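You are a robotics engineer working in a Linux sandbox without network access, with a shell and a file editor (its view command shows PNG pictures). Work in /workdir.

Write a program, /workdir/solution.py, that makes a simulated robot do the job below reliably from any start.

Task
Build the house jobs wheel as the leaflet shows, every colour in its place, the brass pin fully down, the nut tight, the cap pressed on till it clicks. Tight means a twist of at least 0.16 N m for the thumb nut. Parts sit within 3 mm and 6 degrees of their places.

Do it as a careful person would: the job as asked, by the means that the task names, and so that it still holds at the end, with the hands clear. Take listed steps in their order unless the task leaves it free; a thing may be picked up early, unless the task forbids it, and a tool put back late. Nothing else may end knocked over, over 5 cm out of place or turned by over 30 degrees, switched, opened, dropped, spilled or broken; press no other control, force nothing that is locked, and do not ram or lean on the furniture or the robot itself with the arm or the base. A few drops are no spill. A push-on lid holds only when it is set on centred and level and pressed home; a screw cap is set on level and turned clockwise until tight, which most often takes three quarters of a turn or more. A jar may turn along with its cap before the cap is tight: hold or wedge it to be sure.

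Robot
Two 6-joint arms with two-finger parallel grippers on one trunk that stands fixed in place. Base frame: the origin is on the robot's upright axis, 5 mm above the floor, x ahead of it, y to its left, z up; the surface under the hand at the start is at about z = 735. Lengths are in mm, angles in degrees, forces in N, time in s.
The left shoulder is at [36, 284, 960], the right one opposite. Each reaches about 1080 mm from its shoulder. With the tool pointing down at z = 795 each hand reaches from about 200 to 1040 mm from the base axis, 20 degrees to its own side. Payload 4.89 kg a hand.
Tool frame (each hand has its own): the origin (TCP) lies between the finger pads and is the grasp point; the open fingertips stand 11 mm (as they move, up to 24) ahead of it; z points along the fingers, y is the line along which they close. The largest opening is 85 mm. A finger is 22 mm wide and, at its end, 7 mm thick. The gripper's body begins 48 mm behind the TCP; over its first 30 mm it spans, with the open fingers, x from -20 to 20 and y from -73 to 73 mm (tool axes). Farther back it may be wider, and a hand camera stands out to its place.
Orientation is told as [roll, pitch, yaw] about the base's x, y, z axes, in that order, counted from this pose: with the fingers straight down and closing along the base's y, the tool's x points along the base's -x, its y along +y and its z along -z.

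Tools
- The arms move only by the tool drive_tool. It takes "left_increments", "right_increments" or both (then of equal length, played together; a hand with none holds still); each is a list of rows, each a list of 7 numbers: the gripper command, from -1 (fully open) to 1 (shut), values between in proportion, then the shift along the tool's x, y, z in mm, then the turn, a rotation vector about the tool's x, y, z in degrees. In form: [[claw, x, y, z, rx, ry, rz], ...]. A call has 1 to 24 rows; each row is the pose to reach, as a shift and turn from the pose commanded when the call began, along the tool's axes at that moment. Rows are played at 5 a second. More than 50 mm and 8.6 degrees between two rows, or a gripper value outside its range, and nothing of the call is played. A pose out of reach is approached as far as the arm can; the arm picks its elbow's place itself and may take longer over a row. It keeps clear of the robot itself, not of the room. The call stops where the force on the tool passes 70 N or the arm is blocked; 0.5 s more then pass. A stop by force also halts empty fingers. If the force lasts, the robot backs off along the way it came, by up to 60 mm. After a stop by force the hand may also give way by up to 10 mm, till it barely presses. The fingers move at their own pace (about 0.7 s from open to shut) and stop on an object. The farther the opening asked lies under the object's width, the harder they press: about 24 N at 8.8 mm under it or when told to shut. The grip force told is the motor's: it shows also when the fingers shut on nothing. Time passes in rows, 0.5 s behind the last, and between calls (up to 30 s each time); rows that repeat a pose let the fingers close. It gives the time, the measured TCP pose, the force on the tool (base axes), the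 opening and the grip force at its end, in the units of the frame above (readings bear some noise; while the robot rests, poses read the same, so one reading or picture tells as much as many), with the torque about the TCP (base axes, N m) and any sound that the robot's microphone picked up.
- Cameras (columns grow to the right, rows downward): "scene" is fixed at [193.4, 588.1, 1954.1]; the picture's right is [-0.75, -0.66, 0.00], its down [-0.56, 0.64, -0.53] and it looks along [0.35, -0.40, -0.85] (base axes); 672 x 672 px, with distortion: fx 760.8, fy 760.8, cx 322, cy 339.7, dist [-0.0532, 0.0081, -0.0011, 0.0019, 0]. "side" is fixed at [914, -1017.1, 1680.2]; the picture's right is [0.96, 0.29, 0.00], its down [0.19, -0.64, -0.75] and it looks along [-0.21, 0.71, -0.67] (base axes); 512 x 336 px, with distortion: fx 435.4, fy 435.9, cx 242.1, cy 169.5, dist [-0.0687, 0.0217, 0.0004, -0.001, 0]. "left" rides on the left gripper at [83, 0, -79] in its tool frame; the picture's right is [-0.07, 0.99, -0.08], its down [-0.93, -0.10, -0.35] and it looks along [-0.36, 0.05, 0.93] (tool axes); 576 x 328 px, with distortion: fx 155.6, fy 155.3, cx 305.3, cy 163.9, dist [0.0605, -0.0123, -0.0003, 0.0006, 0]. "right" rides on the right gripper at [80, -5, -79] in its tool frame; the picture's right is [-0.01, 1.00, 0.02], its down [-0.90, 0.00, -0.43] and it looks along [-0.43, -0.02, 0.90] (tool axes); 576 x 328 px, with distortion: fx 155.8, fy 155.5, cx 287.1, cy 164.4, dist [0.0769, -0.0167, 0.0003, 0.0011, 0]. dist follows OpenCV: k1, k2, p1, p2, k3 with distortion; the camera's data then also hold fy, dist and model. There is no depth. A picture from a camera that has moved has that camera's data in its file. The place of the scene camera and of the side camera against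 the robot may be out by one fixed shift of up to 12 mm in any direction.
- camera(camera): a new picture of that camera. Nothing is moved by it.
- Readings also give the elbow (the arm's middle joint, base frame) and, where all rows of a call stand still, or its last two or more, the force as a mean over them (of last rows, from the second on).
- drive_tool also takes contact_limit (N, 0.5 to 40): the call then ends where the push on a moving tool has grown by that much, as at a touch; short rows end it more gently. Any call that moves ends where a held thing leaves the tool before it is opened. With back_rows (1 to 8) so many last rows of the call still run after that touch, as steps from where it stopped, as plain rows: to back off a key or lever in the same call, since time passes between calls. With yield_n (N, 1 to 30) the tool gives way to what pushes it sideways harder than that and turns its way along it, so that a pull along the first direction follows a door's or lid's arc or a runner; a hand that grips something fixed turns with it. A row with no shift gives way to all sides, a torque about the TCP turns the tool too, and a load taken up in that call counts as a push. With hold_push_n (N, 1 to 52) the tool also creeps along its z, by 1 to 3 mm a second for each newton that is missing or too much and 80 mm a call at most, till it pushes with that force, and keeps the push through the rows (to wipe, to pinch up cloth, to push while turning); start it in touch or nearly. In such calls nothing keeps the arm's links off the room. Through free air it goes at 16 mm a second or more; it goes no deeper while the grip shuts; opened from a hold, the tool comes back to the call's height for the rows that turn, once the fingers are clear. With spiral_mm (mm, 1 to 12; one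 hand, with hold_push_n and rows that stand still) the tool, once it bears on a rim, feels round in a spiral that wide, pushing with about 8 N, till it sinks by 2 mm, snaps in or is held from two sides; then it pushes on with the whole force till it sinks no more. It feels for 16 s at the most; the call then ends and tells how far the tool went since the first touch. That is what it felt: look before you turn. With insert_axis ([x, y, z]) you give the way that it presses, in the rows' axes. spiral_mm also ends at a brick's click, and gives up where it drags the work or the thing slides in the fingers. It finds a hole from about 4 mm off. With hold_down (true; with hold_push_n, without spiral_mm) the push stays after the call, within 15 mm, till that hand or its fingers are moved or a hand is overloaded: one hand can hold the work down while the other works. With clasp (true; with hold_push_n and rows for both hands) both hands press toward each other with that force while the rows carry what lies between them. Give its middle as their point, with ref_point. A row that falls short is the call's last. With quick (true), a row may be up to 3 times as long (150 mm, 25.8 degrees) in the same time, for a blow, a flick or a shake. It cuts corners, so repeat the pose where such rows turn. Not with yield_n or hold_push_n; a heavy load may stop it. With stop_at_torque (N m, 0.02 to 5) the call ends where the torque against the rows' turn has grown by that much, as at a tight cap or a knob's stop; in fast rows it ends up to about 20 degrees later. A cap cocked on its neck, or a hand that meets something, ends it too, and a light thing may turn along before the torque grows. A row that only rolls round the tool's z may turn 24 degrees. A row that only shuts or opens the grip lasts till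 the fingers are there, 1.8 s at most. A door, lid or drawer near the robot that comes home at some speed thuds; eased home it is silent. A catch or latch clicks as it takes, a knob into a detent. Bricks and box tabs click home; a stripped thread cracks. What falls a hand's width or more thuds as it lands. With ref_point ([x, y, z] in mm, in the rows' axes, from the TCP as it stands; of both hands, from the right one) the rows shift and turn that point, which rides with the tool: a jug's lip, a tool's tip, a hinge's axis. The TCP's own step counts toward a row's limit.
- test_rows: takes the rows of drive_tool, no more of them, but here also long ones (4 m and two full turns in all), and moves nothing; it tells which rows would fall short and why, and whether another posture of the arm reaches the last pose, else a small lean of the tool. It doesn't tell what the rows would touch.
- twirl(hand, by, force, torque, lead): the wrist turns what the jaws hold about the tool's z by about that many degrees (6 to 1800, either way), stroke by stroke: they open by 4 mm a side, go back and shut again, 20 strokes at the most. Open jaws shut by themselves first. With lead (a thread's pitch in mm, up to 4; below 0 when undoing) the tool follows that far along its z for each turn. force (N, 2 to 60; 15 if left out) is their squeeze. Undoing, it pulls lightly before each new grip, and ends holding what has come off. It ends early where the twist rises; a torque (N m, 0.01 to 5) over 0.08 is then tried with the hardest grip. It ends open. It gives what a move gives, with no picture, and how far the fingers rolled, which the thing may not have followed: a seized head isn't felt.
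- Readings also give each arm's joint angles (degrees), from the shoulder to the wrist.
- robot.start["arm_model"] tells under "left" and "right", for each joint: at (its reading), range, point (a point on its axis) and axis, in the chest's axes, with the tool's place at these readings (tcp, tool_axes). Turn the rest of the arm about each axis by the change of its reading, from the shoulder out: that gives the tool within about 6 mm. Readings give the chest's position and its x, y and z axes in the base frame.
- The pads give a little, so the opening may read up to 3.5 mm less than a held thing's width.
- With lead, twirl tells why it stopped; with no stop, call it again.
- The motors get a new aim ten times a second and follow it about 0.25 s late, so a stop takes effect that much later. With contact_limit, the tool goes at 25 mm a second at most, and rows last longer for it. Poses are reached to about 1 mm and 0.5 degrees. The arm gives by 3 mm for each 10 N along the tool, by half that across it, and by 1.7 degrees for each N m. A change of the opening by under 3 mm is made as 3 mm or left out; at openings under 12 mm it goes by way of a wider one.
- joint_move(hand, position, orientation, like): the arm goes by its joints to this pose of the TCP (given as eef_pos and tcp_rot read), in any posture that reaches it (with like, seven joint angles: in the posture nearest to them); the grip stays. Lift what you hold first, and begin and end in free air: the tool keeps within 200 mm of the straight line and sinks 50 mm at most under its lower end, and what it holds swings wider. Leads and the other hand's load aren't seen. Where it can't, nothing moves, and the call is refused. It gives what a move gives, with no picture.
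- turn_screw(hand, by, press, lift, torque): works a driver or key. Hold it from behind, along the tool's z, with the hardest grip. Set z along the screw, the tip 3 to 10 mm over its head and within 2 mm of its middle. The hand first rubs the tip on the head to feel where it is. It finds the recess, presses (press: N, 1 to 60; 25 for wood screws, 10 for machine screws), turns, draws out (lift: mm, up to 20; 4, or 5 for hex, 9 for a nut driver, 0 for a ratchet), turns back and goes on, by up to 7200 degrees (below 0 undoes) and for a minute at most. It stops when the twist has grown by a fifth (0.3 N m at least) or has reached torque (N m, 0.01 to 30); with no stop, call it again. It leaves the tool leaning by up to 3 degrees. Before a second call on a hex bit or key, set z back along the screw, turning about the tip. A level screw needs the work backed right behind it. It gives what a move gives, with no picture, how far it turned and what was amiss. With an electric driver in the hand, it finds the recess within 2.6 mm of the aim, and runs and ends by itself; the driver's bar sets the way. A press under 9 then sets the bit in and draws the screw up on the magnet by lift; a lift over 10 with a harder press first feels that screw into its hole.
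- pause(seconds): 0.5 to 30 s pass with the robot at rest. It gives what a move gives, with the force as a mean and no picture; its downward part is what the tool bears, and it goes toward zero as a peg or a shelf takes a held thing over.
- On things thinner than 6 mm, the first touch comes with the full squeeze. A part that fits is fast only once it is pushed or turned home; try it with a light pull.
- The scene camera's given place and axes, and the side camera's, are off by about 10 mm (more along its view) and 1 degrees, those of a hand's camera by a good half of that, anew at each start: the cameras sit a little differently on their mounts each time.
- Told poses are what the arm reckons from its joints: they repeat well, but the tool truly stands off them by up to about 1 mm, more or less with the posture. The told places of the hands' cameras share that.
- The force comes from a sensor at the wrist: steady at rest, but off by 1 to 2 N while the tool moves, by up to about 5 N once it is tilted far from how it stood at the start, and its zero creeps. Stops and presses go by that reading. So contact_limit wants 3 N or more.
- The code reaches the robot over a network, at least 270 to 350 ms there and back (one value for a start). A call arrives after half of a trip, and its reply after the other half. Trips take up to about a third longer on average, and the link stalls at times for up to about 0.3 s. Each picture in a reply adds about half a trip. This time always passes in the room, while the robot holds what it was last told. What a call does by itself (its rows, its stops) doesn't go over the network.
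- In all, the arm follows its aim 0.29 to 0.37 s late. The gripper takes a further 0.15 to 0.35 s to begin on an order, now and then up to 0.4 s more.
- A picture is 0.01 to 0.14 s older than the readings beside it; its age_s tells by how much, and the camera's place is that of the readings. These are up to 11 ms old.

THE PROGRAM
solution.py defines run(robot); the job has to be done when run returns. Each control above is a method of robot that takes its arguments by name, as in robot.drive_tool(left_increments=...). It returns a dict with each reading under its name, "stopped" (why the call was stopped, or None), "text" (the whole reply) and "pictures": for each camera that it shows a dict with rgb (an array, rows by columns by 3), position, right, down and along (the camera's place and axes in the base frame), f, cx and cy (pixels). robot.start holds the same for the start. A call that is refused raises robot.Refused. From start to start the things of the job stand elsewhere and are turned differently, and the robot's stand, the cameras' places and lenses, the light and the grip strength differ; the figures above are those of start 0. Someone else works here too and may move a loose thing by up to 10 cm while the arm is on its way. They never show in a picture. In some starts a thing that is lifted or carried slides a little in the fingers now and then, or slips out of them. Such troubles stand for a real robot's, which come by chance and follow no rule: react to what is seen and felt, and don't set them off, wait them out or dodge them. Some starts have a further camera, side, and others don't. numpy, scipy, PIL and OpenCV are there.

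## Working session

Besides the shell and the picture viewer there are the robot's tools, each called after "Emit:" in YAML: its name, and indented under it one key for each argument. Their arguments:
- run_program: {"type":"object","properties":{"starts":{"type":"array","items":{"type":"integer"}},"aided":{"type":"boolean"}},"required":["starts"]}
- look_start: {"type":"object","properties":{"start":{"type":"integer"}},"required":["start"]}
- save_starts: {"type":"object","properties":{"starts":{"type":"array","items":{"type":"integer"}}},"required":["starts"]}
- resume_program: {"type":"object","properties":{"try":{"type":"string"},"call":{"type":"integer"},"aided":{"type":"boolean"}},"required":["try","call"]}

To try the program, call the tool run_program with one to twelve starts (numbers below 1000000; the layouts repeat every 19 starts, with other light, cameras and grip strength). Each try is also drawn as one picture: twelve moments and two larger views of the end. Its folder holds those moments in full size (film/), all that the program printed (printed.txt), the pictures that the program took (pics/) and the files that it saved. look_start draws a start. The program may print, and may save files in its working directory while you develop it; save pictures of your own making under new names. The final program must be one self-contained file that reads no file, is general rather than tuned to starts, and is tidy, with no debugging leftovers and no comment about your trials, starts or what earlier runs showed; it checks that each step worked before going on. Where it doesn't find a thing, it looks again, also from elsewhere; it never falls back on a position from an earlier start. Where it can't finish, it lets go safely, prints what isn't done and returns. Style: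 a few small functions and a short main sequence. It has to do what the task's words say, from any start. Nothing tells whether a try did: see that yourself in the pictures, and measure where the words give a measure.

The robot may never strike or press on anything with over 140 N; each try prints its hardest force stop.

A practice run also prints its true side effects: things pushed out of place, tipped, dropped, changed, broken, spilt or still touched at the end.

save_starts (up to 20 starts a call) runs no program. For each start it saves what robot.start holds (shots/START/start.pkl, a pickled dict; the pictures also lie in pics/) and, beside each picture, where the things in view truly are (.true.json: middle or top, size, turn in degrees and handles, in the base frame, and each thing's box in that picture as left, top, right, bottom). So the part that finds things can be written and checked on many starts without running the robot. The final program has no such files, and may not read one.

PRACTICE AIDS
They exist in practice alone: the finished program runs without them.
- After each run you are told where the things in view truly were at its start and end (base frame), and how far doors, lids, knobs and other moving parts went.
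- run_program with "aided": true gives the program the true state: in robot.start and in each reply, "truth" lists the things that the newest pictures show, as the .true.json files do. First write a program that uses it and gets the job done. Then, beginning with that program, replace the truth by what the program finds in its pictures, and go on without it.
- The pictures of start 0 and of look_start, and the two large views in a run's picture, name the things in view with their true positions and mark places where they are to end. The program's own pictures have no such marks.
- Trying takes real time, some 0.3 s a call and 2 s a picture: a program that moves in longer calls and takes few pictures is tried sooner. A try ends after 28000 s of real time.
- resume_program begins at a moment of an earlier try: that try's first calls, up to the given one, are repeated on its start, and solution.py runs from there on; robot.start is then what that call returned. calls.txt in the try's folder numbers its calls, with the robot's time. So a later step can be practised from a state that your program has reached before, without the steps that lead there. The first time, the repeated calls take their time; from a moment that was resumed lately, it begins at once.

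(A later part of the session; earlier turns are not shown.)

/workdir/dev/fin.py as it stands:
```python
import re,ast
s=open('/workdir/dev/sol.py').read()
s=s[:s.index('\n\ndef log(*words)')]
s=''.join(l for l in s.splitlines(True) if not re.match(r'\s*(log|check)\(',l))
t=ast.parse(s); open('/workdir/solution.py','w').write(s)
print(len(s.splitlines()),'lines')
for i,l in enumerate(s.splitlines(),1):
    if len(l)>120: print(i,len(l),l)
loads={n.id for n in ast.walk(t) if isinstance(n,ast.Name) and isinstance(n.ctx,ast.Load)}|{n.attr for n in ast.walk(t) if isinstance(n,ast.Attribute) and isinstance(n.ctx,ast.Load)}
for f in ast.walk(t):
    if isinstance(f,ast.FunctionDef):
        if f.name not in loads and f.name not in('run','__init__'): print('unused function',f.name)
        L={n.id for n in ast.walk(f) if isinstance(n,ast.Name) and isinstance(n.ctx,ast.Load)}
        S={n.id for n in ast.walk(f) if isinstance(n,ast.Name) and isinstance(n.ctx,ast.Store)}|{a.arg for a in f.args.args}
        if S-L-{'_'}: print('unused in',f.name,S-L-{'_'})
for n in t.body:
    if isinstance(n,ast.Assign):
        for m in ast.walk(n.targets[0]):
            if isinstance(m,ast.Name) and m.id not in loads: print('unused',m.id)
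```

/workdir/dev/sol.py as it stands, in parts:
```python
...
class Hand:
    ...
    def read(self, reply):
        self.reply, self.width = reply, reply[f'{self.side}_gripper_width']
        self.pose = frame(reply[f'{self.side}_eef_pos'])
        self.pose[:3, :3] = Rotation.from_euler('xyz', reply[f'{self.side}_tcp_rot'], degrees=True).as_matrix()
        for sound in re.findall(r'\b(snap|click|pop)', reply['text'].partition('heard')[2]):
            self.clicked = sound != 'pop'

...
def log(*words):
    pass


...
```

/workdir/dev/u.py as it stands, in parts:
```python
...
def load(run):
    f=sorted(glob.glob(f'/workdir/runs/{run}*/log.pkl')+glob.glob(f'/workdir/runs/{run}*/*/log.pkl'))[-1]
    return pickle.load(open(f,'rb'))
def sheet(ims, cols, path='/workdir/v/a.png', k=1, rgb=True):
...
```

Emit:
resume_program:
  try: "030_start2015"
  call: 276
  aided: true

```text
start 2015: the program ran to its end; ended at 953 s after 171 calls; force stops 0; side effects: none; picture: runs/031_start2015/film.png
truly, at the start (base frame, mm): jobs board middle [672.0, 25.0, 778.0], turned 79.0 degrees; alarms plate middle [948.0, 396.0, 745.0], turned 66.0 degrees; bins plate middle [845.0, 274.0, 745.0], turned -82.0 degrees; hob plate middle [533.0, 273.0, 745.0], turned -173.0 degrees; dishes plate middle [745.0, 341.0, 745.0], turned -94.0 degrees; spacer middle [917.0, -254.0, 745.0], turned 147.0 degrees; rota wheel middle [786.0, -226.0, 752.0], turned -65.0 degrees; washer middle [593.0, -422.0, 743.0], turned -163.0 degrees; room peg middle [1018.0, -299.0, 758.0], turned -178.0 degrees; room peg middle [906.0, -363.0, 758.0], turned 99.0 degrees; room peg middle [519.0, -352.0, 758.0], turned -174.0 degrees; room peg middle [727.0, -409.0, 758.0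], turned 62.0 degrees; stop pin middle [527.0, -206.0, 760.0], turned -43.0 degrees; thumb nut middle [784.0, -433.0, 748.0], turned -110.0 degrees; end cap middle [788.0, -342.0, 748.0], turned -145.0 degrees; peg holder middle [624.0, -269.0, 750.0], turned -97.0 degrees
truly, at the end (base frame, mm): jobs board middle [671.0, 26.0, 778.0], turned 79.0 degrees; alarms plate middle [595.0, 40.0, 759.0], turned 79.0 degrees; bins plate middle [703.0, 115.0, 759.0], turned -11.0 degrees; hob plate middle [778.0, 6.0, 759.0], turned -101.0 degrees; dishes plate middle [669.0, -69.0, 759.0], turned 170.0 degrees; spacer middle [687.0, 23.0, 759.0], turned 32.0 degrees; rota wheel middle [687.0, 22.0, 775.0], turned -11.0 degrees; washer middle [686.0, 22.0, 789.0], turned 175.0 degrees; room peg middle [1018.0, -299.0, 758.0], turned -178.0 degrees; room peg middle [906.0, -363.0, 758.0], turned 99.0 degrees; room peg middle [519.0, -352.0, 758.0], turned -174.0 degrees; room peg middle [727.0, -409.0, 758.0], turned 62.0 degrees; stop pin middle [666.0, 53.0, 766.0], turned -98.0 degrees; thumb nut middle [686.0, 23.0, 799.0], turned 28.0 degrees; end cap middle [686.0, 23.0, 815.0], turned -111.0 degrees; peg holder middle [624.0, -269.0, 750.0], turned -97.0 degrees
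Not done: cap, blue peg, green peg, yellow peg, red peg (test over).
real 401 clock 953.2 troubles 2 drops 0 spirals 0 snap 1
```

```bash
cd /workdir/dev; sed -n '/===== washer/,/===== nut/p' ../runs/031_start2015/log.txt | cut -c1-150; sed -n '/^def fit_part/,/^def steps/p' sol.py; grep -h TROUBLE ../runs/030*/log.txt | cut -c1-110
```

```text
  56   660 ===== washer
  56   660 TROUBLE as before
  60   670 board 0.97 [0.13 0.09 0.07]
  60   670 sits 0.88 [-0.03 -0.03 -0.  ] 0.00 0.00
  60   670   truth-part [ 0.76 -1.02  0.86] [687.0, 22.0, 789.0] yaw 175.00 tilt 0
  60   670 seen True 0.83
  64   674 board 0.97 [-0.25  0.01 -0.03]
  64   674 sits 0.88 [ 0.09  0.31 -0.  ] 0.00 0.00
  64   674   truth-part [ 0.52 -0.96  0.86] [687.0, 22.0, 789.0] yaw 175.00 tilt 0
  64   674 seen True 0.87
  64   674 ===== nut
def fit_part(bench, name, seat):
    """Finds a part, puts it on its seat in the board's frame and makes sure that it sits there."""
    part, bumps, tried = PARTS[name], [], []
    finish = tighten if name == 'nut' else press if part.force else sits
    for _ in range(10):
        log('=====', name)
        found = find_part(bench, name, tried)
        with suppress(Trouble):
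            if carry(bench, name, seat, found, bumps) and finish(bench, name, seat):
                return
        with suppress(Trouble):  # a part that slipped out may have fallen on to its seat
            if sits(bench, name, raised(seat, part.shapes[0].rest), .35) and finish(bench, name, seat):
                return
        bench.hand.views = []
    raise Trouble(f'the {name} could not be fitted')


def steps(plates, pegs):
 120   232 TROUBLE the fingers met something
 254   510 TROUBLE the part is not in the hand
 167   336 TROUBLE stopped in row 12 (right hand): the held thing left the tool; the commanded pose is now the
 276   553 TROUBLE stopped in row 5 (right hand): the held thing left the tool; the commanded pose is now the 
 258   494 TROUBLE stopped in row 6 (right hand): the held thing left the tool; the commanded pose is now the 
  85   175 TROUBLE stopped in row 7 (left hand): the held thing left the tool; the commanded pose is now the m
 211   416 TROUBLE the part is not in the hand
 274   532 TROUBLE stopped in row 4 (right hand): the held thing left the tool; the commanded pose is now the 
  78   153 TROUBLE the fingers met something
```

```bash
cd /workdir/dev; cat > t86.py <<'E'
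import glob,pickle,re,sys,numpy as np
for f in sorted(sum((glob.glob('/workdir/runs/'+g+'/log.txt') for g in sys.argv[1:]),[])):
    L=open(f).read().split('\n'); run=f.split('/')[-2]; calls=None; k=0
    for i,l in enumerate(L):
        if '=====' in l: name=l.split('===== ')[1]; k+=1
        if ' plan ' in l: plan=l.split('plan')[1]
        if 'TROUBLE' in l and 'plate' not in name and ('left the tool' in l or 'not in the hand' in l):
            calls=calls or pickle.load(open(f[:-7]+'calls.pkl','rb'))[1]; n=int(l.split()[0]); W=[]
            for c in calls[n-10:n-1]:
                if c[0]=='drive_tool':
                    s='left' if 'left_increments' in c[1] else 'right'
                    if c[1][s+'_increments'][0][0]==1: W.append('%d:%.1f@%d'%(len(c[1][s+'_increments']),c[2][s+'_gripper_width'],c[2][s+'_eef_pos'][2]))
            print(run,name,'pick#',k,plan,*W)
E
python t86.py '01[3-9]*' '02[0-35]*' '030*'
```

```text
013_start1 green peg pick# 14  0.37 0.16 (0.00 -0.00 -135.00) 2:20.1@778
014_start1 wheel pick# 6  0.57 0.04 (-3.60 -0.00 -90.00) 2:26.1@773
014_start17 washer pick# 8  0.18 0.01 (0.00 -0.00 30.00) 12:0.0@800
014_start5 washer pick# 9  0.35 0.14 (-15.00 -0.00 45.00) 2:25.5@756
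015_start14 spacer pick# 9  3.20 0.15 (15.00 -0.00 15.00)
015_start2 nut pick# 9  0.30 0.13 (15.00 -0.00 0.00)
019_start66 wheel pick# 6  1.47 0.04 (-36.23 -0.00 90.00) 2:0.0@766 2:0.0@766
023_start100 cap pick# 12  24.30 13.68 (90.00 -15.00 -60.00) 2:15.6@761 20:0.0@875 2:0.0@875
023_start101 wheel pick# 8  1.33 0.01 (13.18 -0.00 0.00) 2:22.8@772 13:0.0@879 2:0.0@878
023_start104 wheel pick# 6  1.48 0.04 (-6.23 -0.00 90.00) 2:24.4@765 15:0.0@872 2:0.0@872
023_start104 blue peg pick# 12  0.14 0.12 (-15.00 -0.00 45.00) 2:20.0@769 19:0.0@873 2:0.0@873
023_start110 spacer pick# 5  0.24 0.13 (-15.00 -0.00 45.00) 2:0.0@762 2:0.0@762
025_start116 spacer pick# 6  0.41 0.23 (0.00 -0.00 15.00) 2:28.8@767 18:0.0@882 2:0.0@882
025_start116 wheel pick# 8  0.70 0.12 (10.54 -0.00 0.00) 2:25.2@775 12:0.0@882 2:0.0@882
025_start118 washer pick# 8  0.10 0.03 (0.00 -0.00 45.00) 2:0.0@772 2:0.0@772
030_start2014 nut pick# 9  0.20 0.10 (-15.00 -0.00 45.00) 2:0.0@762 2:0.0@762
030_start2015 spacer pick# 5  0.30 0.09 (0.00 -0.00 -150.00) 2:29.5@765 16:0.0@882 2:0.0@882
030_start2015 washer pick# 9  1.68 1.46 (30.00 -0.00 180.00) 2:25.5@764 15:24.5@885 5:0.0@853 2:0.0@853
030_start2016 nut pick# 9  0.30 0.13 (15.00 -0.00 0.00) 2:25.2@770 11:0.0@883 2:0.0@883
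030_start2021 spacer pick# 6  37.15 19.99 (75.00 -25.00 -60.00) 2:0.0@767 2:0.0@767
030_start2021 wheel pick# 8  1.00 0.23 (17.33 -0.00 0.00) 2:26.8@773 11:0.0@879 2:0.0@879
```

```bash
cd /workdir/dev; cp sol.py sol_v9.py; python fin.py; cp ../solution.py final_b.py; grep -n -e 'log(' -e 'check(' -e 'open(' -e 'print(' ../solution.py
```

```text
1071 lines
258:        plain = colours[abs(np.log(colours) @ CHROMA) < .22]
279:        shades, full = np.log((pixels + 8) / self.grey), pixels > 248
1068:        print(f'Not done: {missing} ({trouble}).')
```

Emit:
run_program:
  starts: [2025,2026,2027,2028,2029,2030,2031,2032,2033,2034,2035,2036]
  aided: false

```text
start 2025: the program ran to its end; ended at 930 s after 428 calls; force stops 0; side effects: none; picture: runs/032_start2025/film.png
truly, at the start (base frame, mm): jobs board middle [690.0, 27.0, 782.0], turned -107.0 degrees; alarms plate middle [865.0, 273.0, 747.0], turned -90.0 degrees; bins plate middle [757.0, 307.0, 747.0], turned 89.0 degrees; hob plate middle [508.0, 297.0, 747.0], turned 124.0 degrees; dishes plate middle [665.0, 298.0, 747.0], turned 83.0 degrees; spacer middle [916.0, -356.0, 747.0], turned -141.0 degrees; rota wheel middle [741.0, -271.0, 754.0], turned -57.0 degrees; washer middle [660.0, -423.0, 745.0], turned -178.0 degrees; room peg middle [792.0, -391.0, 760.0], turned -145.0 degrees; room peg middle [486.0, -150.0, 760.0], turned 159.0 degrees; room peg middle [495.0, -292.0, 760.0], turned 48.0 degrees; room peg middle [617.0, -157.0, 760.0], turned 71.0 degrees; stop pin middle [668.0, -427.0, 768.0], turned -145.0 degrees; thumb nut middle [504.0, -456.0, 750.0], turned -139.0 degrees; end cap middle [946.0, -303.0, 750.0], turned 52.0 degrees; peg holder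 middle [588.0, -328.0, 766.0], turned -96.0 degrees
truly, at the end (base frame, mm): jobs board middle [690.0, 27.0, 782.0], turned -107.0 degrees; alarms plate middle [770.0, 5.0, 762.0], turned -106.0 degrees; bins plate middle [647.0, -62.0, 762.0], turned 164.0 degrees; hob plate middle [580.0, 61.0, 762.0], turned 74.0 degrees; dishes plate middle [703.0, 126.0, 762.0], turned -16.0 degrees; spacer middle [675.0, 33.0, 762.0], turned -112.0 degrees; rota wheel middle [675.0, 32.0, 779.0], turned -16.0 degrees; washer middle [675.0, 32.0, 793.0], turned -128.0 degrees; room peg middle [733.0, 16.0, 781.0], turned -103.0 degrees; room peg middle [659.0, -25.0, 781.0], turned 173.0 degrees; room peg middle [618.0, 49.0, 781.0], turned 78.0 degrees; room peg middle [692.0, 90.0, 781.0], turned 43.0 degrees; stop pin middle [694.0, -2.0, 769.0], turned -180.0 degrees; thumb nut middle [675.0, 32.0, 804.0], turned -68.0 degrees; end cap middle [675.0, 32.0, 821.0], turned 98.0 degrees; peg holder middle [588.0, -328.0, 766.0], turned -96.0 degrees

start 2026: the program ran to its end; ended at 989 s after 438 calls; force stops 0; side effects: none; picture: runs/032_start2026/film.png
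truly, at the start (base frame, mm): jobs board middle [662.0, 105.0, 768.0], turned -111.0 degrees; dishes plate middle [892.0, 454.0, 735.0], turned -132.0 degrees; bins plate middle [511.0, 402.0, 735.0], turned 8.0 degrees; hob plate middle [777.0, 378.0, 735.0], turned -106.0 degrees; alarms plate middle [679.0, 344.0, 735.0], turned -107.0 degrees; spacer middle [911.0, -253.0, 735.0], turned 113.0 degrees; rota wheel middle [725.0, -213.0, 742.0], turned -90.0 degrees; washer middle [461.0, -150.0, 734.0], turned -104.0 degrees; room peg middle [585.0, -407.0, 748.0], turned -179.0 degrees; room peg middle [712.0, -395.0, 748.0], turned -130.0 degrees; room peg middle [417.0, -167.0, 748.0], turned 106.0 degrees; room peg middle [434.0, -123.0, 748.0], turned 11.0 degrees; stop pin middle [588.0, -347.0, 750.0], turned -55.0 degrees; thumb nut middle [871.0, -306.0, 738.0], turned -116.0 degrees; end cap middle [757.0, -349.0, 738.0], turned 158.0 degrees; peg holder middle [528.0, -162.0, 740.0], turned -83.0 degrees
truly, at the end (base frame, mm): jobs board middle [663.0, 104.0, 768.0], turned -111.0 degrees; dishes plate middle [733.0, 78.0, 749.0], turned -111.0 degrees; bins plate middle [618.0, 26.0, 749.0], turned 159.0 degrees; hob plate middle [564.0, 142.0, 749.0], turned 69.0 degrees; alarms plate middle [681.0, 193.0, 749.0], turned -21.0 degrees; rota wheel middle [649.0, 110.0, 764.0], turned -20.0 degrees; washer middle [649.0, 110.0, 778.0], turned -49.0 degrees; room peg middle [700.0, 91.0, 766.0], turned -142.0 degrees; room peg middle [630.0, 59.0, 767.0], turned -89.0 degrees; room peg middle [598.0, 129.0, 766.0], turned 118.0 degrees; room peg middle [668.0, 161.0, 766.0], turned 23.0 degrees; stop pin middle [664.0, 78.0, 756.0], turned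 120.0 degrees; thumb nut middle [649.0, 110.0, 787.0], turned 74.0 degrees; end cap middle [649.0, 110.0, 803.0], turned -162.0 degrees; peg holder middle [528.0, -162.0, 740.0], turned -83.0 degrees

start 2027: the program ran to its end; ended at 969 s after 445 calls; force stops 0; side effects: none; picture: runs/032_start2027/film.png
truly, at the start (base frame, mm): 
truly, at the end (base frame, mm):

start 2028: the program ran to its end; ended at 1005 s after 465 calls; force stops 0; side effects: none; picture: runs/032_start2028/film.png
truly, at the start (base frame, mm): jobs board middle [638.0, 42.0, 773.0], turned -87.0 degrees; alarms plate middle [351.0, 267.0, 738.0], turned 84.0 degrees; bins plate middle [791.0, 325.0, 738.0], turned -91.0 degrees; hob plate middle [697.0, 321.0, 738.0], turned 85.0 degrees; dishes plate middle [535.0, 292.0, 738.0], turned 84.0 degrees; spacer middle [389.0, -229.0, 738.0], turned 7.0 degrees; rota wheel middle [721.0, -230.0, 745.0], turned 2.0 degrees; washer middle [824.0, -344.0, 735.0], turned 91.0 degrees; room peg middle [642.0, -426.0, 751.0], turned -107.0 degrees; room peg middle [436.0, -178.0, 751.0], turned 88.0 degrees; room peg middle [724.0, -383.0, 751.0], turned 62.0 degrees; room peg middle [477.0, -395.0, 751.0], turned 144.0 degrees; stop pin middle [810.0, -472.0, 753.0], turned -133.0 degrees; thumb nut middle [480.0, -223.0, 740.0], turned -5.0 degrees; end cap middle [875.0, -249.0, 741.0], turned -95.0 degrees; peg holder middle [575.0, -254.0, 742.0], turned 86.0 degrees
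truly, at the end (base frame, mm): jobs board middle [638.0, 42.0, 773.0], turned -87.0 degrees; alarms plate middle [720.0, 48.0, 753.0], turned -86.0 degrees; bins plate middle [628.0, -58.0, 753.0], turned -176.0 degrees; hob plate middle [523.0, 36.0, 753.0], turned 93.0 degrees; dishes plate middle [617.0, 140.0, 753.0], turned 4.0 degrees; spacer middle [623.0, 42.0, 753.0], turned 25.0 degrees; rota wheel middle [622.0, 42.0, 769.0], turned 3.0 degrees; washer middle [622.0, 41.0, 784.0], turned 123.0 degrees; room peg middle [682.0, 45.0, 772.0], turned -59.0 degrees; room peg middle [626.0, -18.0, 771.0], turned 120.0 degrees; room peg middle [563.0, 38.0, 772.0], turned 111.0 degrees; room peg middle [619.0, 102.0, 771.0], turned -151.0 degrees; stop pin middle [651.0, 16.0, 759.0], turned -71.0 degrees; thumb nut middle [622.0, 41.0, 794.0], turned -58.0 degrees; end cap middle [622.0, 41.0, 811.0], turned -44.0 degrees; peg holder middle [575.0, -254.0, 742.0], turned 86.0 degrees

start 2029: the program ran to its end; ended at 1120 s after 540 calls; force stops 0; side effects: none; picture: runs/032_start2029/film.png
truly, at the start (base frame, mm): jobs board middle [561.0, -2.0, 777.0], turned -87.0 degrees; alarms plate middle [474.0, 236.0, 743.0], turned -166.0 degrees; bins plate middle [781.0, 212.0, 743.0], turned 94.0 degrees; hob plate middle [668.0, 239.0, 743.0], turned 69.0 degrees; dishes plate middle [923.0, 316.0, 743.0], turned 106.0 degrees; spacer middle [760.0, -524.0, 743.0], turned 145.0 degrees; rota wheel middle [765.0, -320.0, 750.0], turned -72.0 degrees; washer middle [952.0, -364.0, 741.0], turned -41.0 degrees; room peg middle [770.0, -455.0, 756.0], turned -1.0 degrees; room peg middle [493.0, -341.0, 756.0], turned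 0.0 degrees; room peg middle [835.0, -22.0, 756.0], turned -74.0 degrees; room peg middle [624.0, -204.0, 749.0], turned 142.0 degrees; stop pin middle [505.0, -297.0, 758.0], turned 139.0 degrees; thumb nut middle [887.0, -492.0, 745.0], turned -45.0 degrees; end cap middle [757.0, -107.0, 746.0], turned 95.0 degrees; peg holder middle [587.0, -347.0, 748.0], turned -79.0 degrees
truly, at the end (base frame, mm): jobs board middle [561.0, -1.0, 777.0], turned -87.0 degrees; alarms plate middle [641.0, 2.0, 757.0], turned -87.0 degrees; bins plate middle [549.0, -98.0, 757.0], turned -177.0 degrees; hob plate middle [450.0, -6.0, 757.0], turned 93.0 degrees; dishes plate middle [540.0, 93.0, 757.0], turned 3.0 degrees; spacer middle [545.0, -1.0, 757.0], turned -165.0 degrees; rota wheel middle [545.0, -2.0, 774.0], turned 3.0 degrees; washer middle [545.0, -2.0, 788.0], turned -83.0 degrees; room peg middle [604.0, 1.0, 776.0], turned 45.0 degrees; room peg middle [548.0, -60.0, 776.0], turned 48.0 degrees; room peg middle [487.0, -4.0, 776.0], turned -46.0 degrees; room peg middle [543.0, 57.0, 776.0], turned 11.0 degrees; stop pin middle [573.0, -27.0, 764.0], turned 107.0 degrees; thumb nut middle [545.0, -2.0, 798.0], turned 171.0 degrees; end cap middle [545.0, -2.0, 814.0], turned 112.0 degrees; peg holder middle [587.0, -347.0, 748.0], turned -79.0 degrees

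start 2030: the program ran to its end; ended at 938 s after 435 calls; force stops 0; side effects: none; picture: runs/032_start2030/film.png
truly, at the start (base frame, mm): jobs board middle [757.0, 41.0, 770.0], turned -88.0 degrees; dishes plate middle [968.0, 440.0, 738.0], turned 29.0 degrees; bins plate middle [621.0, 356.0, 738.0], turned -86.0 degrees; hob plate middle [774.0, 453.0, 738.0], turned -82.0 degrees; alarms plate middle [470.0, 198.0, 738.0], turned -101.0 degrees; spacer middle [1047.0, -236.0, 738.0], turned 5.0 degrees; rota wheel middle [824.0, -217.0, 744.0], turned -70.0 degrees; washer middle [888.0, -355.0, 736.0], turned -130.0 degrees; room peg middle [598.0, -394.0, 750.0], turned -25.0 degrees; room peg middle [579.0, -136.0, 750.0], turned -70.0 degrees; room peg middle [602.0, -261.0, 750.0], turned 127.0 degrees; room peg middle [810.0, -326.0, 750.0], turned 173.0 degrees; stop pin middle [824.0, -398.0, 752.0], turned -151.0 degrees; thumb nut middle [559.0, -342.0, 740.0], turned -179.0 degrees; end cap middle [1028.0, -185.0, 741.0], turned 94.0 degrees; peg holder middle [678.0, -242.0, 742.0], turned -84.0 degrees
truly, at the end (base frame, mm): jobs board middle [758.0, 40.0, 770.0], turned -88.0 degrees; dishes plate middle [833.0, 43.0, 752.0], turned -88.0 degrees; bins plate middle [745.0, -51.0, 752.0], turned -178.0 degrees; hob plate middle [653.0, 38.0, 752.0], turned 92.0 degrees; alarms plate middle [740.0, 131.0, 752.0], turned 2.0 degrees; spacer middle [743.0, 40.0, 752.0], turned 38.0 degrees; rota wheel middle [743.0, 41.0, 767.0], turned -87.0 degrees; washer middle [743.0, 40.0, 780.0], turned -98.0 degrees; room peg middle [798.0, 43.0, 769.0], turned 7.0 degrees; room peg middle [745.0, -14.0, 769.0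], turned -38.0 degrees; room peg middle [688.0, 38.0, 769.0], turned 159.0 degrees; room peg middle [740.0, 96.0, 769.0], turned -141.0 degrees; stop pin middle [769.0, 16.0, 758.0], turned -167.0 degrees; thumb nut middle [743.0, 40.0, 790.0], turned 39.0 degrees; end cap middle [743.0, 40.0, 806.0], turned 64.0 degrees; peg holder middle [678.0, -242.0, 742.0], turned -84.0 degrees

start 2031: the program ran to its end; ended at 1026 s after 471 calls; force stops 0; side effects: none; picture: runs/032_start2031/film.png
truly, at the start (base frame, mm): jobs board middle [663.0, 20.0, 772.0], turned -98.0 degrees; dishes plate middle [665.0, 242.0, 742.0], turned -61.0 degrees; bins plate middle [929.0, 381.0, 742.0], turned -179.0 degrees; hob plate middle [765.0, 322.0, 742.0], turned -105.0 degrees; alarms plate middle [536.0, 382.0, 742.0], turned -77.0 degrees; spacer middle [476.0, -338.0, 742.0], turned 178.0 degrees; rota wheel middle [756.0, -212.0, 748.0], turned -138.0 degrees; washer middle [925.0, -287.0, 740.0], turned 71.0 degrees; room peg middle [701.0, -479.0, 753.0], turned 100.0 degrees; room peg middle [476.0, -290.0, 753.0], turned -22.0 degrees; room peg middle [870.0, -384.0, 753.0], turned 58.0 degrees; room peg middle [561.0, -358.0, 753.0], turned -21.0 degrees; stop pin middle [945.0, -370.0, 755.0], turned -117.0 degrees; thumb nut middle [973.0, -235.0, 744.0], turned 51.0 degrees; end cap middle [682.0, -435.0, 745.0], turned 173.0 degrees; peg holder middle [630.0, -297.0, 746.0], turned -51.0 degrees
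truly, at the end (base frame, mm): jobs board middle [663.0, 21.0, 772.0], turned -98.0 degrees; dishes plate middle [734.0, 11.0, 755.0], turned -98.0 degrees; bins plate middle [637.0, -62.0, 755.0], turned 172.0 degrees; hob plate middle [565.0, 35.0, 755.0], turned 82.0 degrees; alarms plate middle [661.0, 107.0, 755.0], turned -8.0 degrees; spacer middle [650.0, 23.0, 755.0], turned 171.0 degrees; rota wheel middle [649.0, 23.0, 769.0], turned -99.0 degrees; washer middle [649.0, 23.0, 782.0], turned 87.0 degrees; room peg middle [700.0, 15.0, 771.0], turned 134.0 degrees; room peg middle [641.0, -28.0, 771.0], turned 12.0 degrees; room peg middle [598.0, 31.0, 771.0], turned 79.0 degrees; room peg middle [658.0, 74.0, 771.0], turned 30.0 degrees; stop pin middle [669.0, -4.0, 761.0], turned 146.0 degrees; thumb nut middle [649.0, 23.0, 791.0], turned 50.0 degrees; end cap middle [649.0, 23.0, 805.0], turned -134.0 degrees; peg holder middle [630.0, -297.0, 746.0], turned -51.0 degrees

start 2032: the program ran to its end; ended at 1134 s after 527 calls; force stops 0; side effects: none; picture: runs/032_start2032/film.png
truly, at the start (base frame, mm): jobs board middle [634.0, 95.0, 780.0], turned -101.0 degrees; dishes plate middle [697.0, 340.0, 749.0], turned -87.0 degrees; bins plate middle [421.0, 357.0, 749.0], turned 64.0 degrees; hob plate middle [545.0, 388.0, 749.0], turned 96.0 degrees; alarms plate middle [776.0, 367.0, 749.0], turned 80.0 degrees; spacer middle [741.0, -353.0, 749.0], turned -178.0 degrees; rota wheel middle [713.0, -205.0, 755.0], turned -72.0 degrees; washer middle [620.0, -348.0, 747.0], turned -135.0 degrees; room peg middle [392.0, -113.0, 761.0], turned 69.0 degrees; room peg middle [453.0, -276.0, 761.0], turned -78.0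 degrees; room peg middle [595.0, -292.0, 761.0], turned -65.0 degrees; room peg middle [481.0, -166.0, 761.0], turned -43.0 degrees; stop pin middle [393.0, -2.0, 763.0], turned 118.0 degrees; thumb nut middle [622.0, -393.0, 752.0], turned 173.0 degrees; end cap middle [791.0, -274.0, 752.0], turned -134.0 degrees; peg holder middle [540.0, -213.0, 754.0], turned -91.0 degrees
truly, at the end (base frame, mm): jobs board middle [634.0, 95.0, 780.0], turned -101.0 degrees; dishes plate middle [705.0, 82.0, 762.0], turned -100.0 degrees; bins plate middle [604.0, 13.0, 762.0], turned 169.0 degrees; hob plate middle [537.0, 114.0, 762.0], turned 79.0 degrees; alarms plate middle [636.0, 182.0, 762.0], turned -10.0 degrees; spacer middle [621.0, 98.0, 762.0], turned -125.0 degrees; rota wheel middle [620.0, 98.0, 777.0], turned -10.0 degrees; washer middle [620.0, 98.0, 789.0], turned -55.0 degrees; room peg middle [672.0, 89.0, 779.0], turned 75.0 degrees; room peg middle [611.0, 47.0, 779.0], turned -44.0 degrees; room peg middle [569.0, 107.0, 779.0], turned -31.0 degrees; room peg middle [630.0, 150.0, 779.0], turned -21.0 degrees; stop pin middle [639.0, 70.0, 768.0], turned 35.0 degrees; thumb nut middle [620.0, 98.0, 799.0], turned -99.0 degrees; end cap middle [620.0, 98.0, 813.0], turned -99.0 degrees; peg holder middle [540.0, -213.0, 754.0], turned -91.0 degrees

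start 2033: the program ran to its end; ended at 1428 s after 648 calls; force stops 0; side effects: none; picture: runs/032_start2033/film.png
truly, at the start (base frame, mm): jobs board middle [678.0, 77.0, 770.0], turned -93.0 degrees; dishes plate middle [443.0, 299.0, 739.0], turned -14.0 degrees; bins plate middle [707.0, 303.0, 739.0], turned 90.0 degrees; hob plate middle [606.0, 319.0, 739.0], turned -57.0 degrees; alarms plate middle [846.0, 365.0, 739.0], turned 82.0 degrees; spacer middle [799.0, -405.0, 739.0], turned -133.0 degrees; rota wheel middle [731.0, -204.0, 745.0], turned -67.0 degrees; washer middle [412.0, -228.0, 737.0], turned -10.0 degrees; room peg middle [738.0, -440.0, 751.0], turned 155.0 degrees; room peg middle [808.0, -320.0, 751.0], turned 13.0 degrees; room peg middle [512.0, -233.0, 751.0], turned -98.0 degrees; room peg middle [472.0, -53.0, 751.0], turned 7.0 degrees; stop pin middle [751.0, -341.0, 753.0], turned -9.0 degrees; thumb nut middle [570.0, -451.0, 741.0], turned -104.0 degrees; end cap middle [917.0, -342.0, 742.0], turned 11.0 degrees; peg holder middle [602.0, -276.0, 743.0], turned -74.0 degrees
truly, at the end (base frame, mm): jobs board middle [678.0, 78.0, 770.0], turned -93.0 degrees; dishes plate middle [750.0, 74.0, 752.0], turned -93.0 degrees; bins plate middle [659.0, -8.0, 752.0], turned 177.0 degrees; hob plate middle [577.0, 83.0, 752.0], turned 87.0 degrees; alarms plate middle [668.0, 165.0, 752.0], turned -3.0 degrees; spacer middle [664.0, 79.0, 752.0], turned -84.0 degrees; rota wheel middle [664.0, 79.0, 767.0], turned -93.0 degrees; washer middle [664.0, 79.0, 780.0], turned 162.0 degrees; room peg middle [717.0, 76.0, 769.0], turned -166.0 degrees; room peg middle [661.0, 26.0, 769.0], turned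 56.0 degrees; room peg middle [611.0, 82.0, 769.0], turned -75.0 degrees; room peg middle [666.0, 132.0, 769.0], turned 22.0 degrees; stop pin middle [686.0, 53.0, 758.0], turned -88.0 degrees; thumb nut middle [664.0, 79.0, 789.0], turned -153.0 degrees; end cap middle [664.0, 79.0, 804.0], turned 58.0 degrees; peg holder middle [602.0, -276.0, 743.0], turned -74.0 degrees

start 2034: the program ran to its end; ended at 984 s after 439 calls; force stops 0; side effects: none; picture: runs/032_start2034/film.png
truly, at the start (base frame, mm): jobs board middle [672.0, 25.0, 778.0], turned 79.0 degrees; alarms plate middle [948.0, 396.0, 745.0], turned 66.0 degrees; bins plate middle [845.0, 274.0, 745.0], turned -82.0 degrees; hob plate middle [533.0, 273.0, 745.0], turned -173.0 degrees; dishes plate middle [745.0, 341.0, 745.0], turned -94.0 degrees; spacer middle [917.0, -254.0, 745.0], turned 147.0 degrees; rota wheel middle [786.0, -226.0, 752.0], turned -65.0 degrees; washer middle [593.0, -422.0, 743.0], turned -163.0 degrees; room peg middle [1018.0, -299.0, 758.0], turned -178.0 degrees; room peg middle [906.0, -363.0, 758.0], turned 99.0 degrees; room peg middle [519.0, -352.0, 758.0], turned -174.0 degrees; room peg middle [727.0, -409.0, 758.0], turned 62.0 degrees; stop pin middle [527.0, -206.0, 760.0], turned -43.0 degrees; thumb nut middle [784.0, -433.0, 748.0], turned -110.0 degrees; end cap middle [788.0, -342.0, 748.0], turned -145.0 degrees; peg holder middle [624.0, -269.0, 750.0], turned -97.0 degrees
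truly, at the end (base frame, mm): jobs board middle [672.0, 25.0, 778.0], turned 79.0 degrees; alarms plate middle [596.0, 39.0, 759.0], turned 79.0 degrees; bins plate middle [703.0, 115.0, 759.0], turned -11.0 degrees; hob plate middle [778.0, 5.0, 759.0], turned -101.0 degrees; dishes plate middle [669.0, -68.0, 759.0], turned 169.0 degrees; spacer middle [687.0, 22.0, 759.0], turned 167.0 degrees; rota wheel middle [687.0, 22.0, 775.0], turned -11.0 degrees; washer middle [687.0, 22.0, 789.0], turned 169.0 degrees; room peg middle [631.0, 32.0, 777.0], turned -144.0 degrees; room peg middle [697.0, 78.0, 777.0], turned 136.0 degrees; room peg middle [743.0, 12.0, 777.0], turned -143.0 degrees; room peg middle [677.0, -33.0, 777.0], turned 112.0 degrees; stop pin middle [666.0, 52.0, 766.0], turned -109.0 degrees; thumb nut middle [687.0, 23.0, 799.0], turned 33.0 degrees; end cap middle [687.0, 23.0, 815.0], turned -110.0 degrees; peg holder middle [624.0, -269.0, 750.0], turned -97.0 degrees

start 2035: the program ran to its end; ended at 978 s after 448 calls; force stops 0; side effects: none; picture: runs/032_start2035/film.png
truly, at the start (base frame, mm): jobs board middle [685.0, -27.0, 779.0], turned -77.0 degrees; dishes plate middle [734.0, 252.0, 747.0], turned -84.0 degrees; bins plate middle [622.0, 220.0, 747.0], turned -92.0 degrees; hob plate middle [838.0, 328.0, 747.0], turned -97.0 degrees; alarms plate middle [449.0, 108.0, 747.0], turned -167.0 degrees; spacer middle [899.0, -393.0, 747.0], turned -82.0 degrees; rota wheel middle [772.0, -303.0, 753.0], turned -80.0 degrees; washer middle [682.0, -474.0, 745.0], turned -169.0 degrees; room peg middle [417.0, -285.0, 759.0], turned 11.0 degrees; room peg middle [415.0, -97.0, 759.0],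 turned 173.0 degrees; room peg middle [811.0, -412.0, 759.0], turned 17.0 degrees; room peg middle [767.0, -465.0, 759.0], turned 161.0 degrees; stop pin middle [644.0, -368.0, 761.0], turned -29.0 degrees; thumb nut middle [450.0, -153.0, 750.0], turned 129.0 degrees; end cap middle [633.0, -278.0, 750.0], turned -48.0 degrees; peg holder middle [529.0, -354.0, 751.0], turned -89.0 degrees
truly, at the end (base frame, mm): jobs board middle [685.0, -27.0, 779.0], turned -77.0 degrees; dishes plate middle [759.0, -10.0, 761.0], turned -77.0 degrees; bins plate middle [690.0, -117.0, 761.0], turned -167.0 degrees; hob plate middle [585.0, -50.0, 761.0], turned 103.0 degrees; alarms plate middle [651.0, 56.0, 761.0], turned 13.0 degrees; spacer middle [671.0, -30.0, 761.0], turned -54.0 degrees; rota wheel middle [671.0, -30.0, 776.0], turned -77.0 degrees; washer middle [671.0, -30.0, 789.0], turned -127.0 degrees; room peg middle [724.0, -18.0, 778.0], turned 39.0 degrees; room peg middle [683.0, -83.0, 778.0], turned -162.0 degrees; room peg middle [619.0, -42.0, 778.0], turned 58.0 degrees; room peg middle [659.0, 23.0, 778.0], turned -126.0 degrees; stop pin middle [700.0, -49.0, 767.0], turned -49.0 degrees; thumb nut middle [671.0, -30.0, 799.0], turned 101.0 degrees; end cap middle [671.0, -30.0, 814.0], turned -36.0 degrees; peg holder middle [529.0, -354.0, 751.0], turned -89.0 degrees

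start 2036: the program ran to its end; ended at 1032 s after 471 calls; force stops 0; side effects: none; picture: runs/032_start2036/film.png
truly, at the start (base frame, mm): jobs board middle [690.0, 123.0, 767.0], turned -74.0 degrees; alarms plate middle [835.0, 411.0, 735.0], turned -97.0 degrees; bins plate middle [632.0, 398.0, 735.0], turned 77.0 degrees; hob plate middle [743.0, 392.0, 735.0], turned 93.0 degrees; dishes plate middle [481.0, 497.0, 735.0], turned -178.0 degrees; spacer middle [514.0, -135.0, 735.0], turned -180.0 degrees; rota wheel middle [790.0, -108.0, 741.0], turned -78.0 degrees; washer middle [911.0, -335.0, 733.0], turned 25.0 degrees; room peg middle [783.0, -270.0, 747.0], turned 171.0 degrees; room peg middle [552.0, -340.0, 747.0], turned 45.0 degrees; room peg middle [662.0, -67.0, 747.0], turned -106.0 degrees; room peg middle [835.0, -275.0, 747.0], turned -66.0 degrees; stop pin middle [949.0, -161.0, 749.0], turned 3.0 degrees; thumb nut middle [668.0, -380.0, 737.0], turned -15.0 degrees; end cap middle [1034.0, -201.0, 738.0], turned 43.0 degrees; peg holder middle [619.0, -211.0, 739.0], turned -82.0 degrees
truly, at the end (base frame, mm): jobs board middle [626.0, 92.0, 767.0], turned -74.0 degrees; alarms plate middle [698.0, 113.0, 748.0], turned -74.0 degrees; bins plate middle [636.0, 1.0, 748.0], turned -164.0 degrees; hob plate middle [524.0, 63.0, 748.0], turned 106.0 degrees; dishes plate middle [587.0, 175.0, 748.0], turned 16.0 degrees; spacer middle [612.0, 88.0, 748.0], turned -149.0 degrees; rota wheel middle [611.0, 88.0, 764.0], turned -74.0 degrees; washer middle [611.0, 88.0, 777.0], turned 54.0 degrees; room peg middle [664.0, 103.0, 766.0], turned -159.0 degrees; room peg middle [627.0, 35.0, 766.0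], turned 103.0 degrees; room peg middle [559.0, 73.0, 766.0], turned -164.0 degrees; room peg middle [596.0, 141.0, 766.0], turned -4.0 degrees; stop pin middle [642.0, 70.0, 755.0], turned -61.0 degrees; thumb nut middle [611.0, 88.0, 787.0], turned -55.0 degrees; end cap middle [611.0, 88.0, 802.0], turned 73.0 degrees; peg holder middle [619.0, -211.0, 739.0], turned -82.0 degrees
```

```bash
cd /workdir/dev; cat > t87.py <<'E'
import glob,cv2,json,sys,numpy as np
from u import sheet
ims=[]
for d in sorted(glob.glob('/workdir/runs/'+sys.argv[1])):
    F=[f for f in sorted(glob.glob(d+'/pics/*.png')) if '/000_' not in f]
    J=[json.load(open(f[:-4]+'.json')) for f in F]
    first_left=[i for i,f in enumerate(F) if 'left' in f][0]
    a=cv2.imread(F[first_left-8])[::-1,::-1][40:,138:438]; b=cv2.imread(F[-1])[::-1,::-1][40:,138:438]
    im=np.ascontiguousarray(np.hstack([a,b])); cv2.putText(im,d[-4:],(3,16),0,.6,(0,255,255),2); ims.append(im)
sheet(ims,3,rgb=False)
E
python t87.py '032*'
```

```text
(no output)
```

View /workdir/v/a.png

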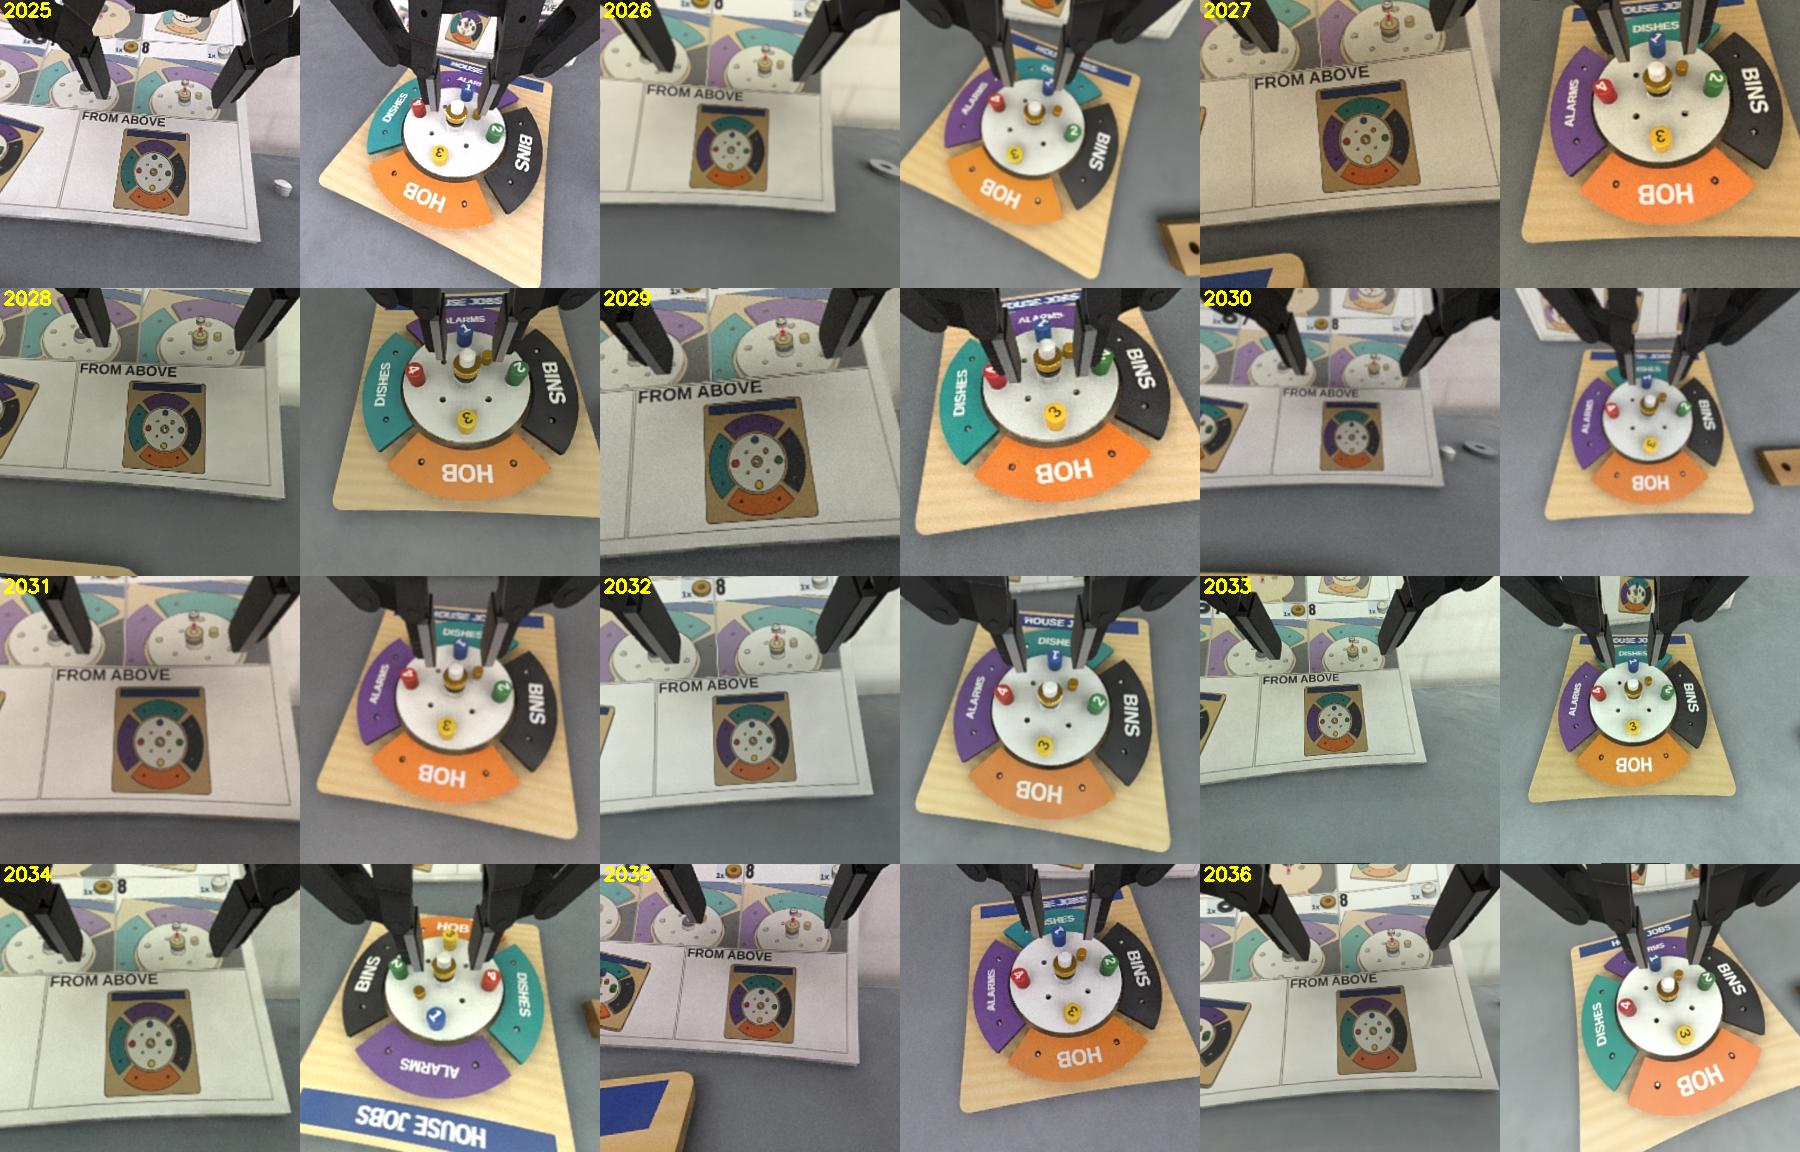

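View /workdir/runs/032_start2027/film.png

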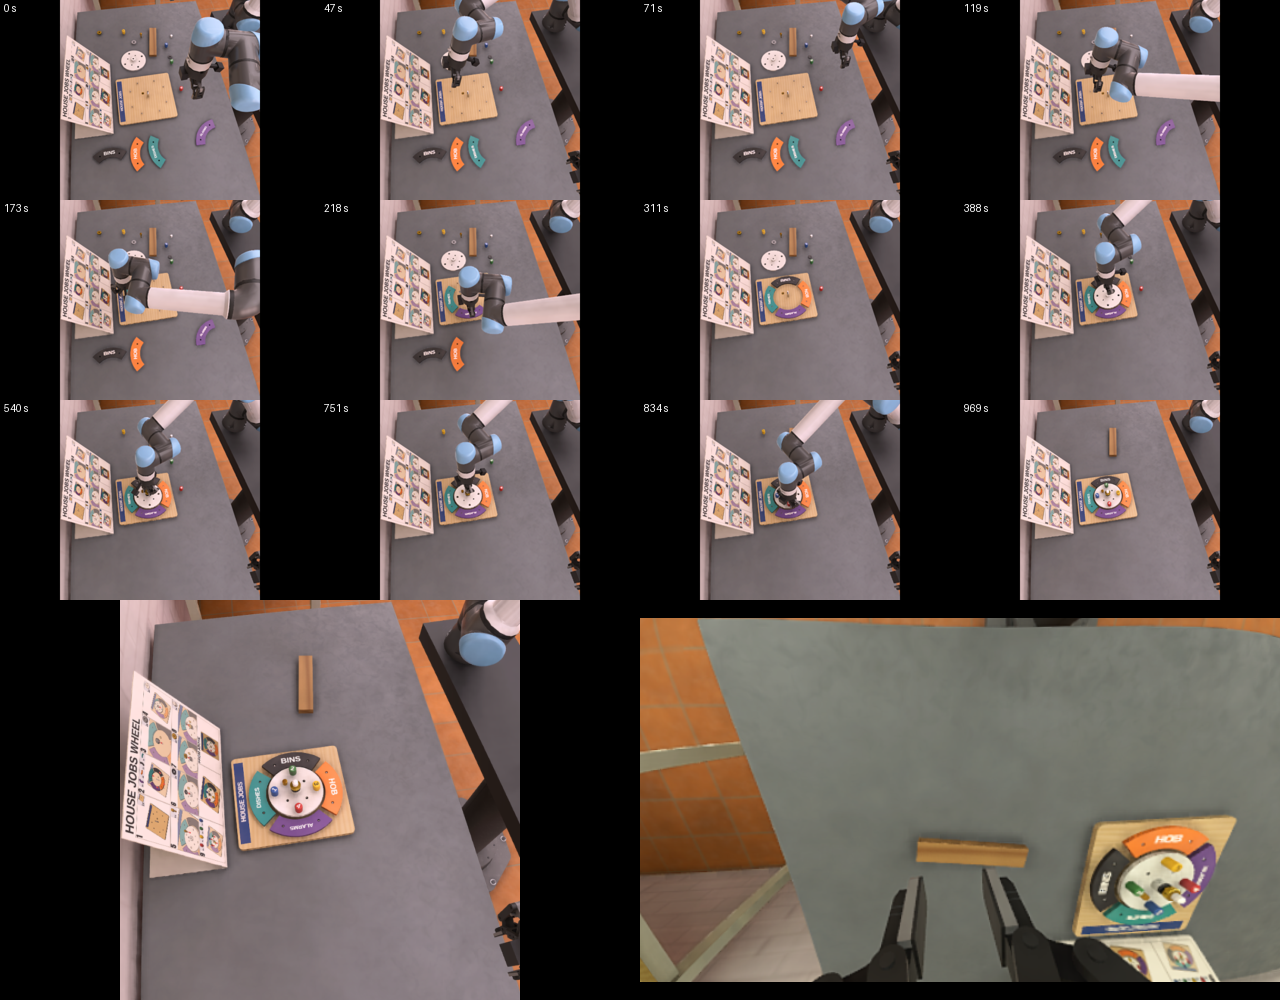

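```bash
cd /workdir/dev; cat > t88.py <<'E'
import glob,cv2,json,sys,numpy as np
from u import sheet
ims=[]
for d in sorted(glob.glob('/workdir/runs/'+sys.argv[1])):
    F=[f for f in sorted(glob.glob(d+'/pics/*.png')) if '/000_' not in f]
    J=[json.load(open(f[:-4]+'.json')) for f in F]; z=np.array([j['position'][2] for j in J])
    S=[i for i in range(len(F)-6) if np.ptp(z[[i+1,i+3,i+4,i+5,i+6]])<3 and z[i]<z[i+1]-10 and z[i+2]<z[i+1]-10]
    num=lambda i:F[i].split('/')[-1][:5]
    print(d[-4:],len(F),[num(i) for i in S])
    for i in S[2:]:
        for k in(i-5,i-4,i-3,i-2,i-1,i+1):
            im=cv2.imread(F[k]); cv2.putText(im,d[-4:]+' '+num(k),(3,30),0,1,(0,255,255),2); ims.append(im)
sheet(ims,6,k=.52,rgb=False)
E
python t88.py '032*'
```

```text
2025 120 ['032_r', '074_l']
2026 121 ['032_r', '074_l']
2027 121 ['032_r', '074_l']
2028 132 ['032_r', '074_l', '102_l']
2029 161 ['032_r', '074_l', '111_l', '129_r', '190_l', '206_r']
2030 122 ['032_r', '074_l']
2031 134 ['032_r', '074_l', '127_l']
2032 159 ['032_r', '075_l', '137_l', '154_r', '237_l', '253_r']
2033 204 ['032_r', '075_l', '186_l', '202_r', '290_r', '305_l', '360_r', '376_l', '438_r', '453_l']
2034 121 ['032_r', '074_l']
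2035 121 ['032_r', '074_l']
2036 132 ['054_r', '095_l']
```

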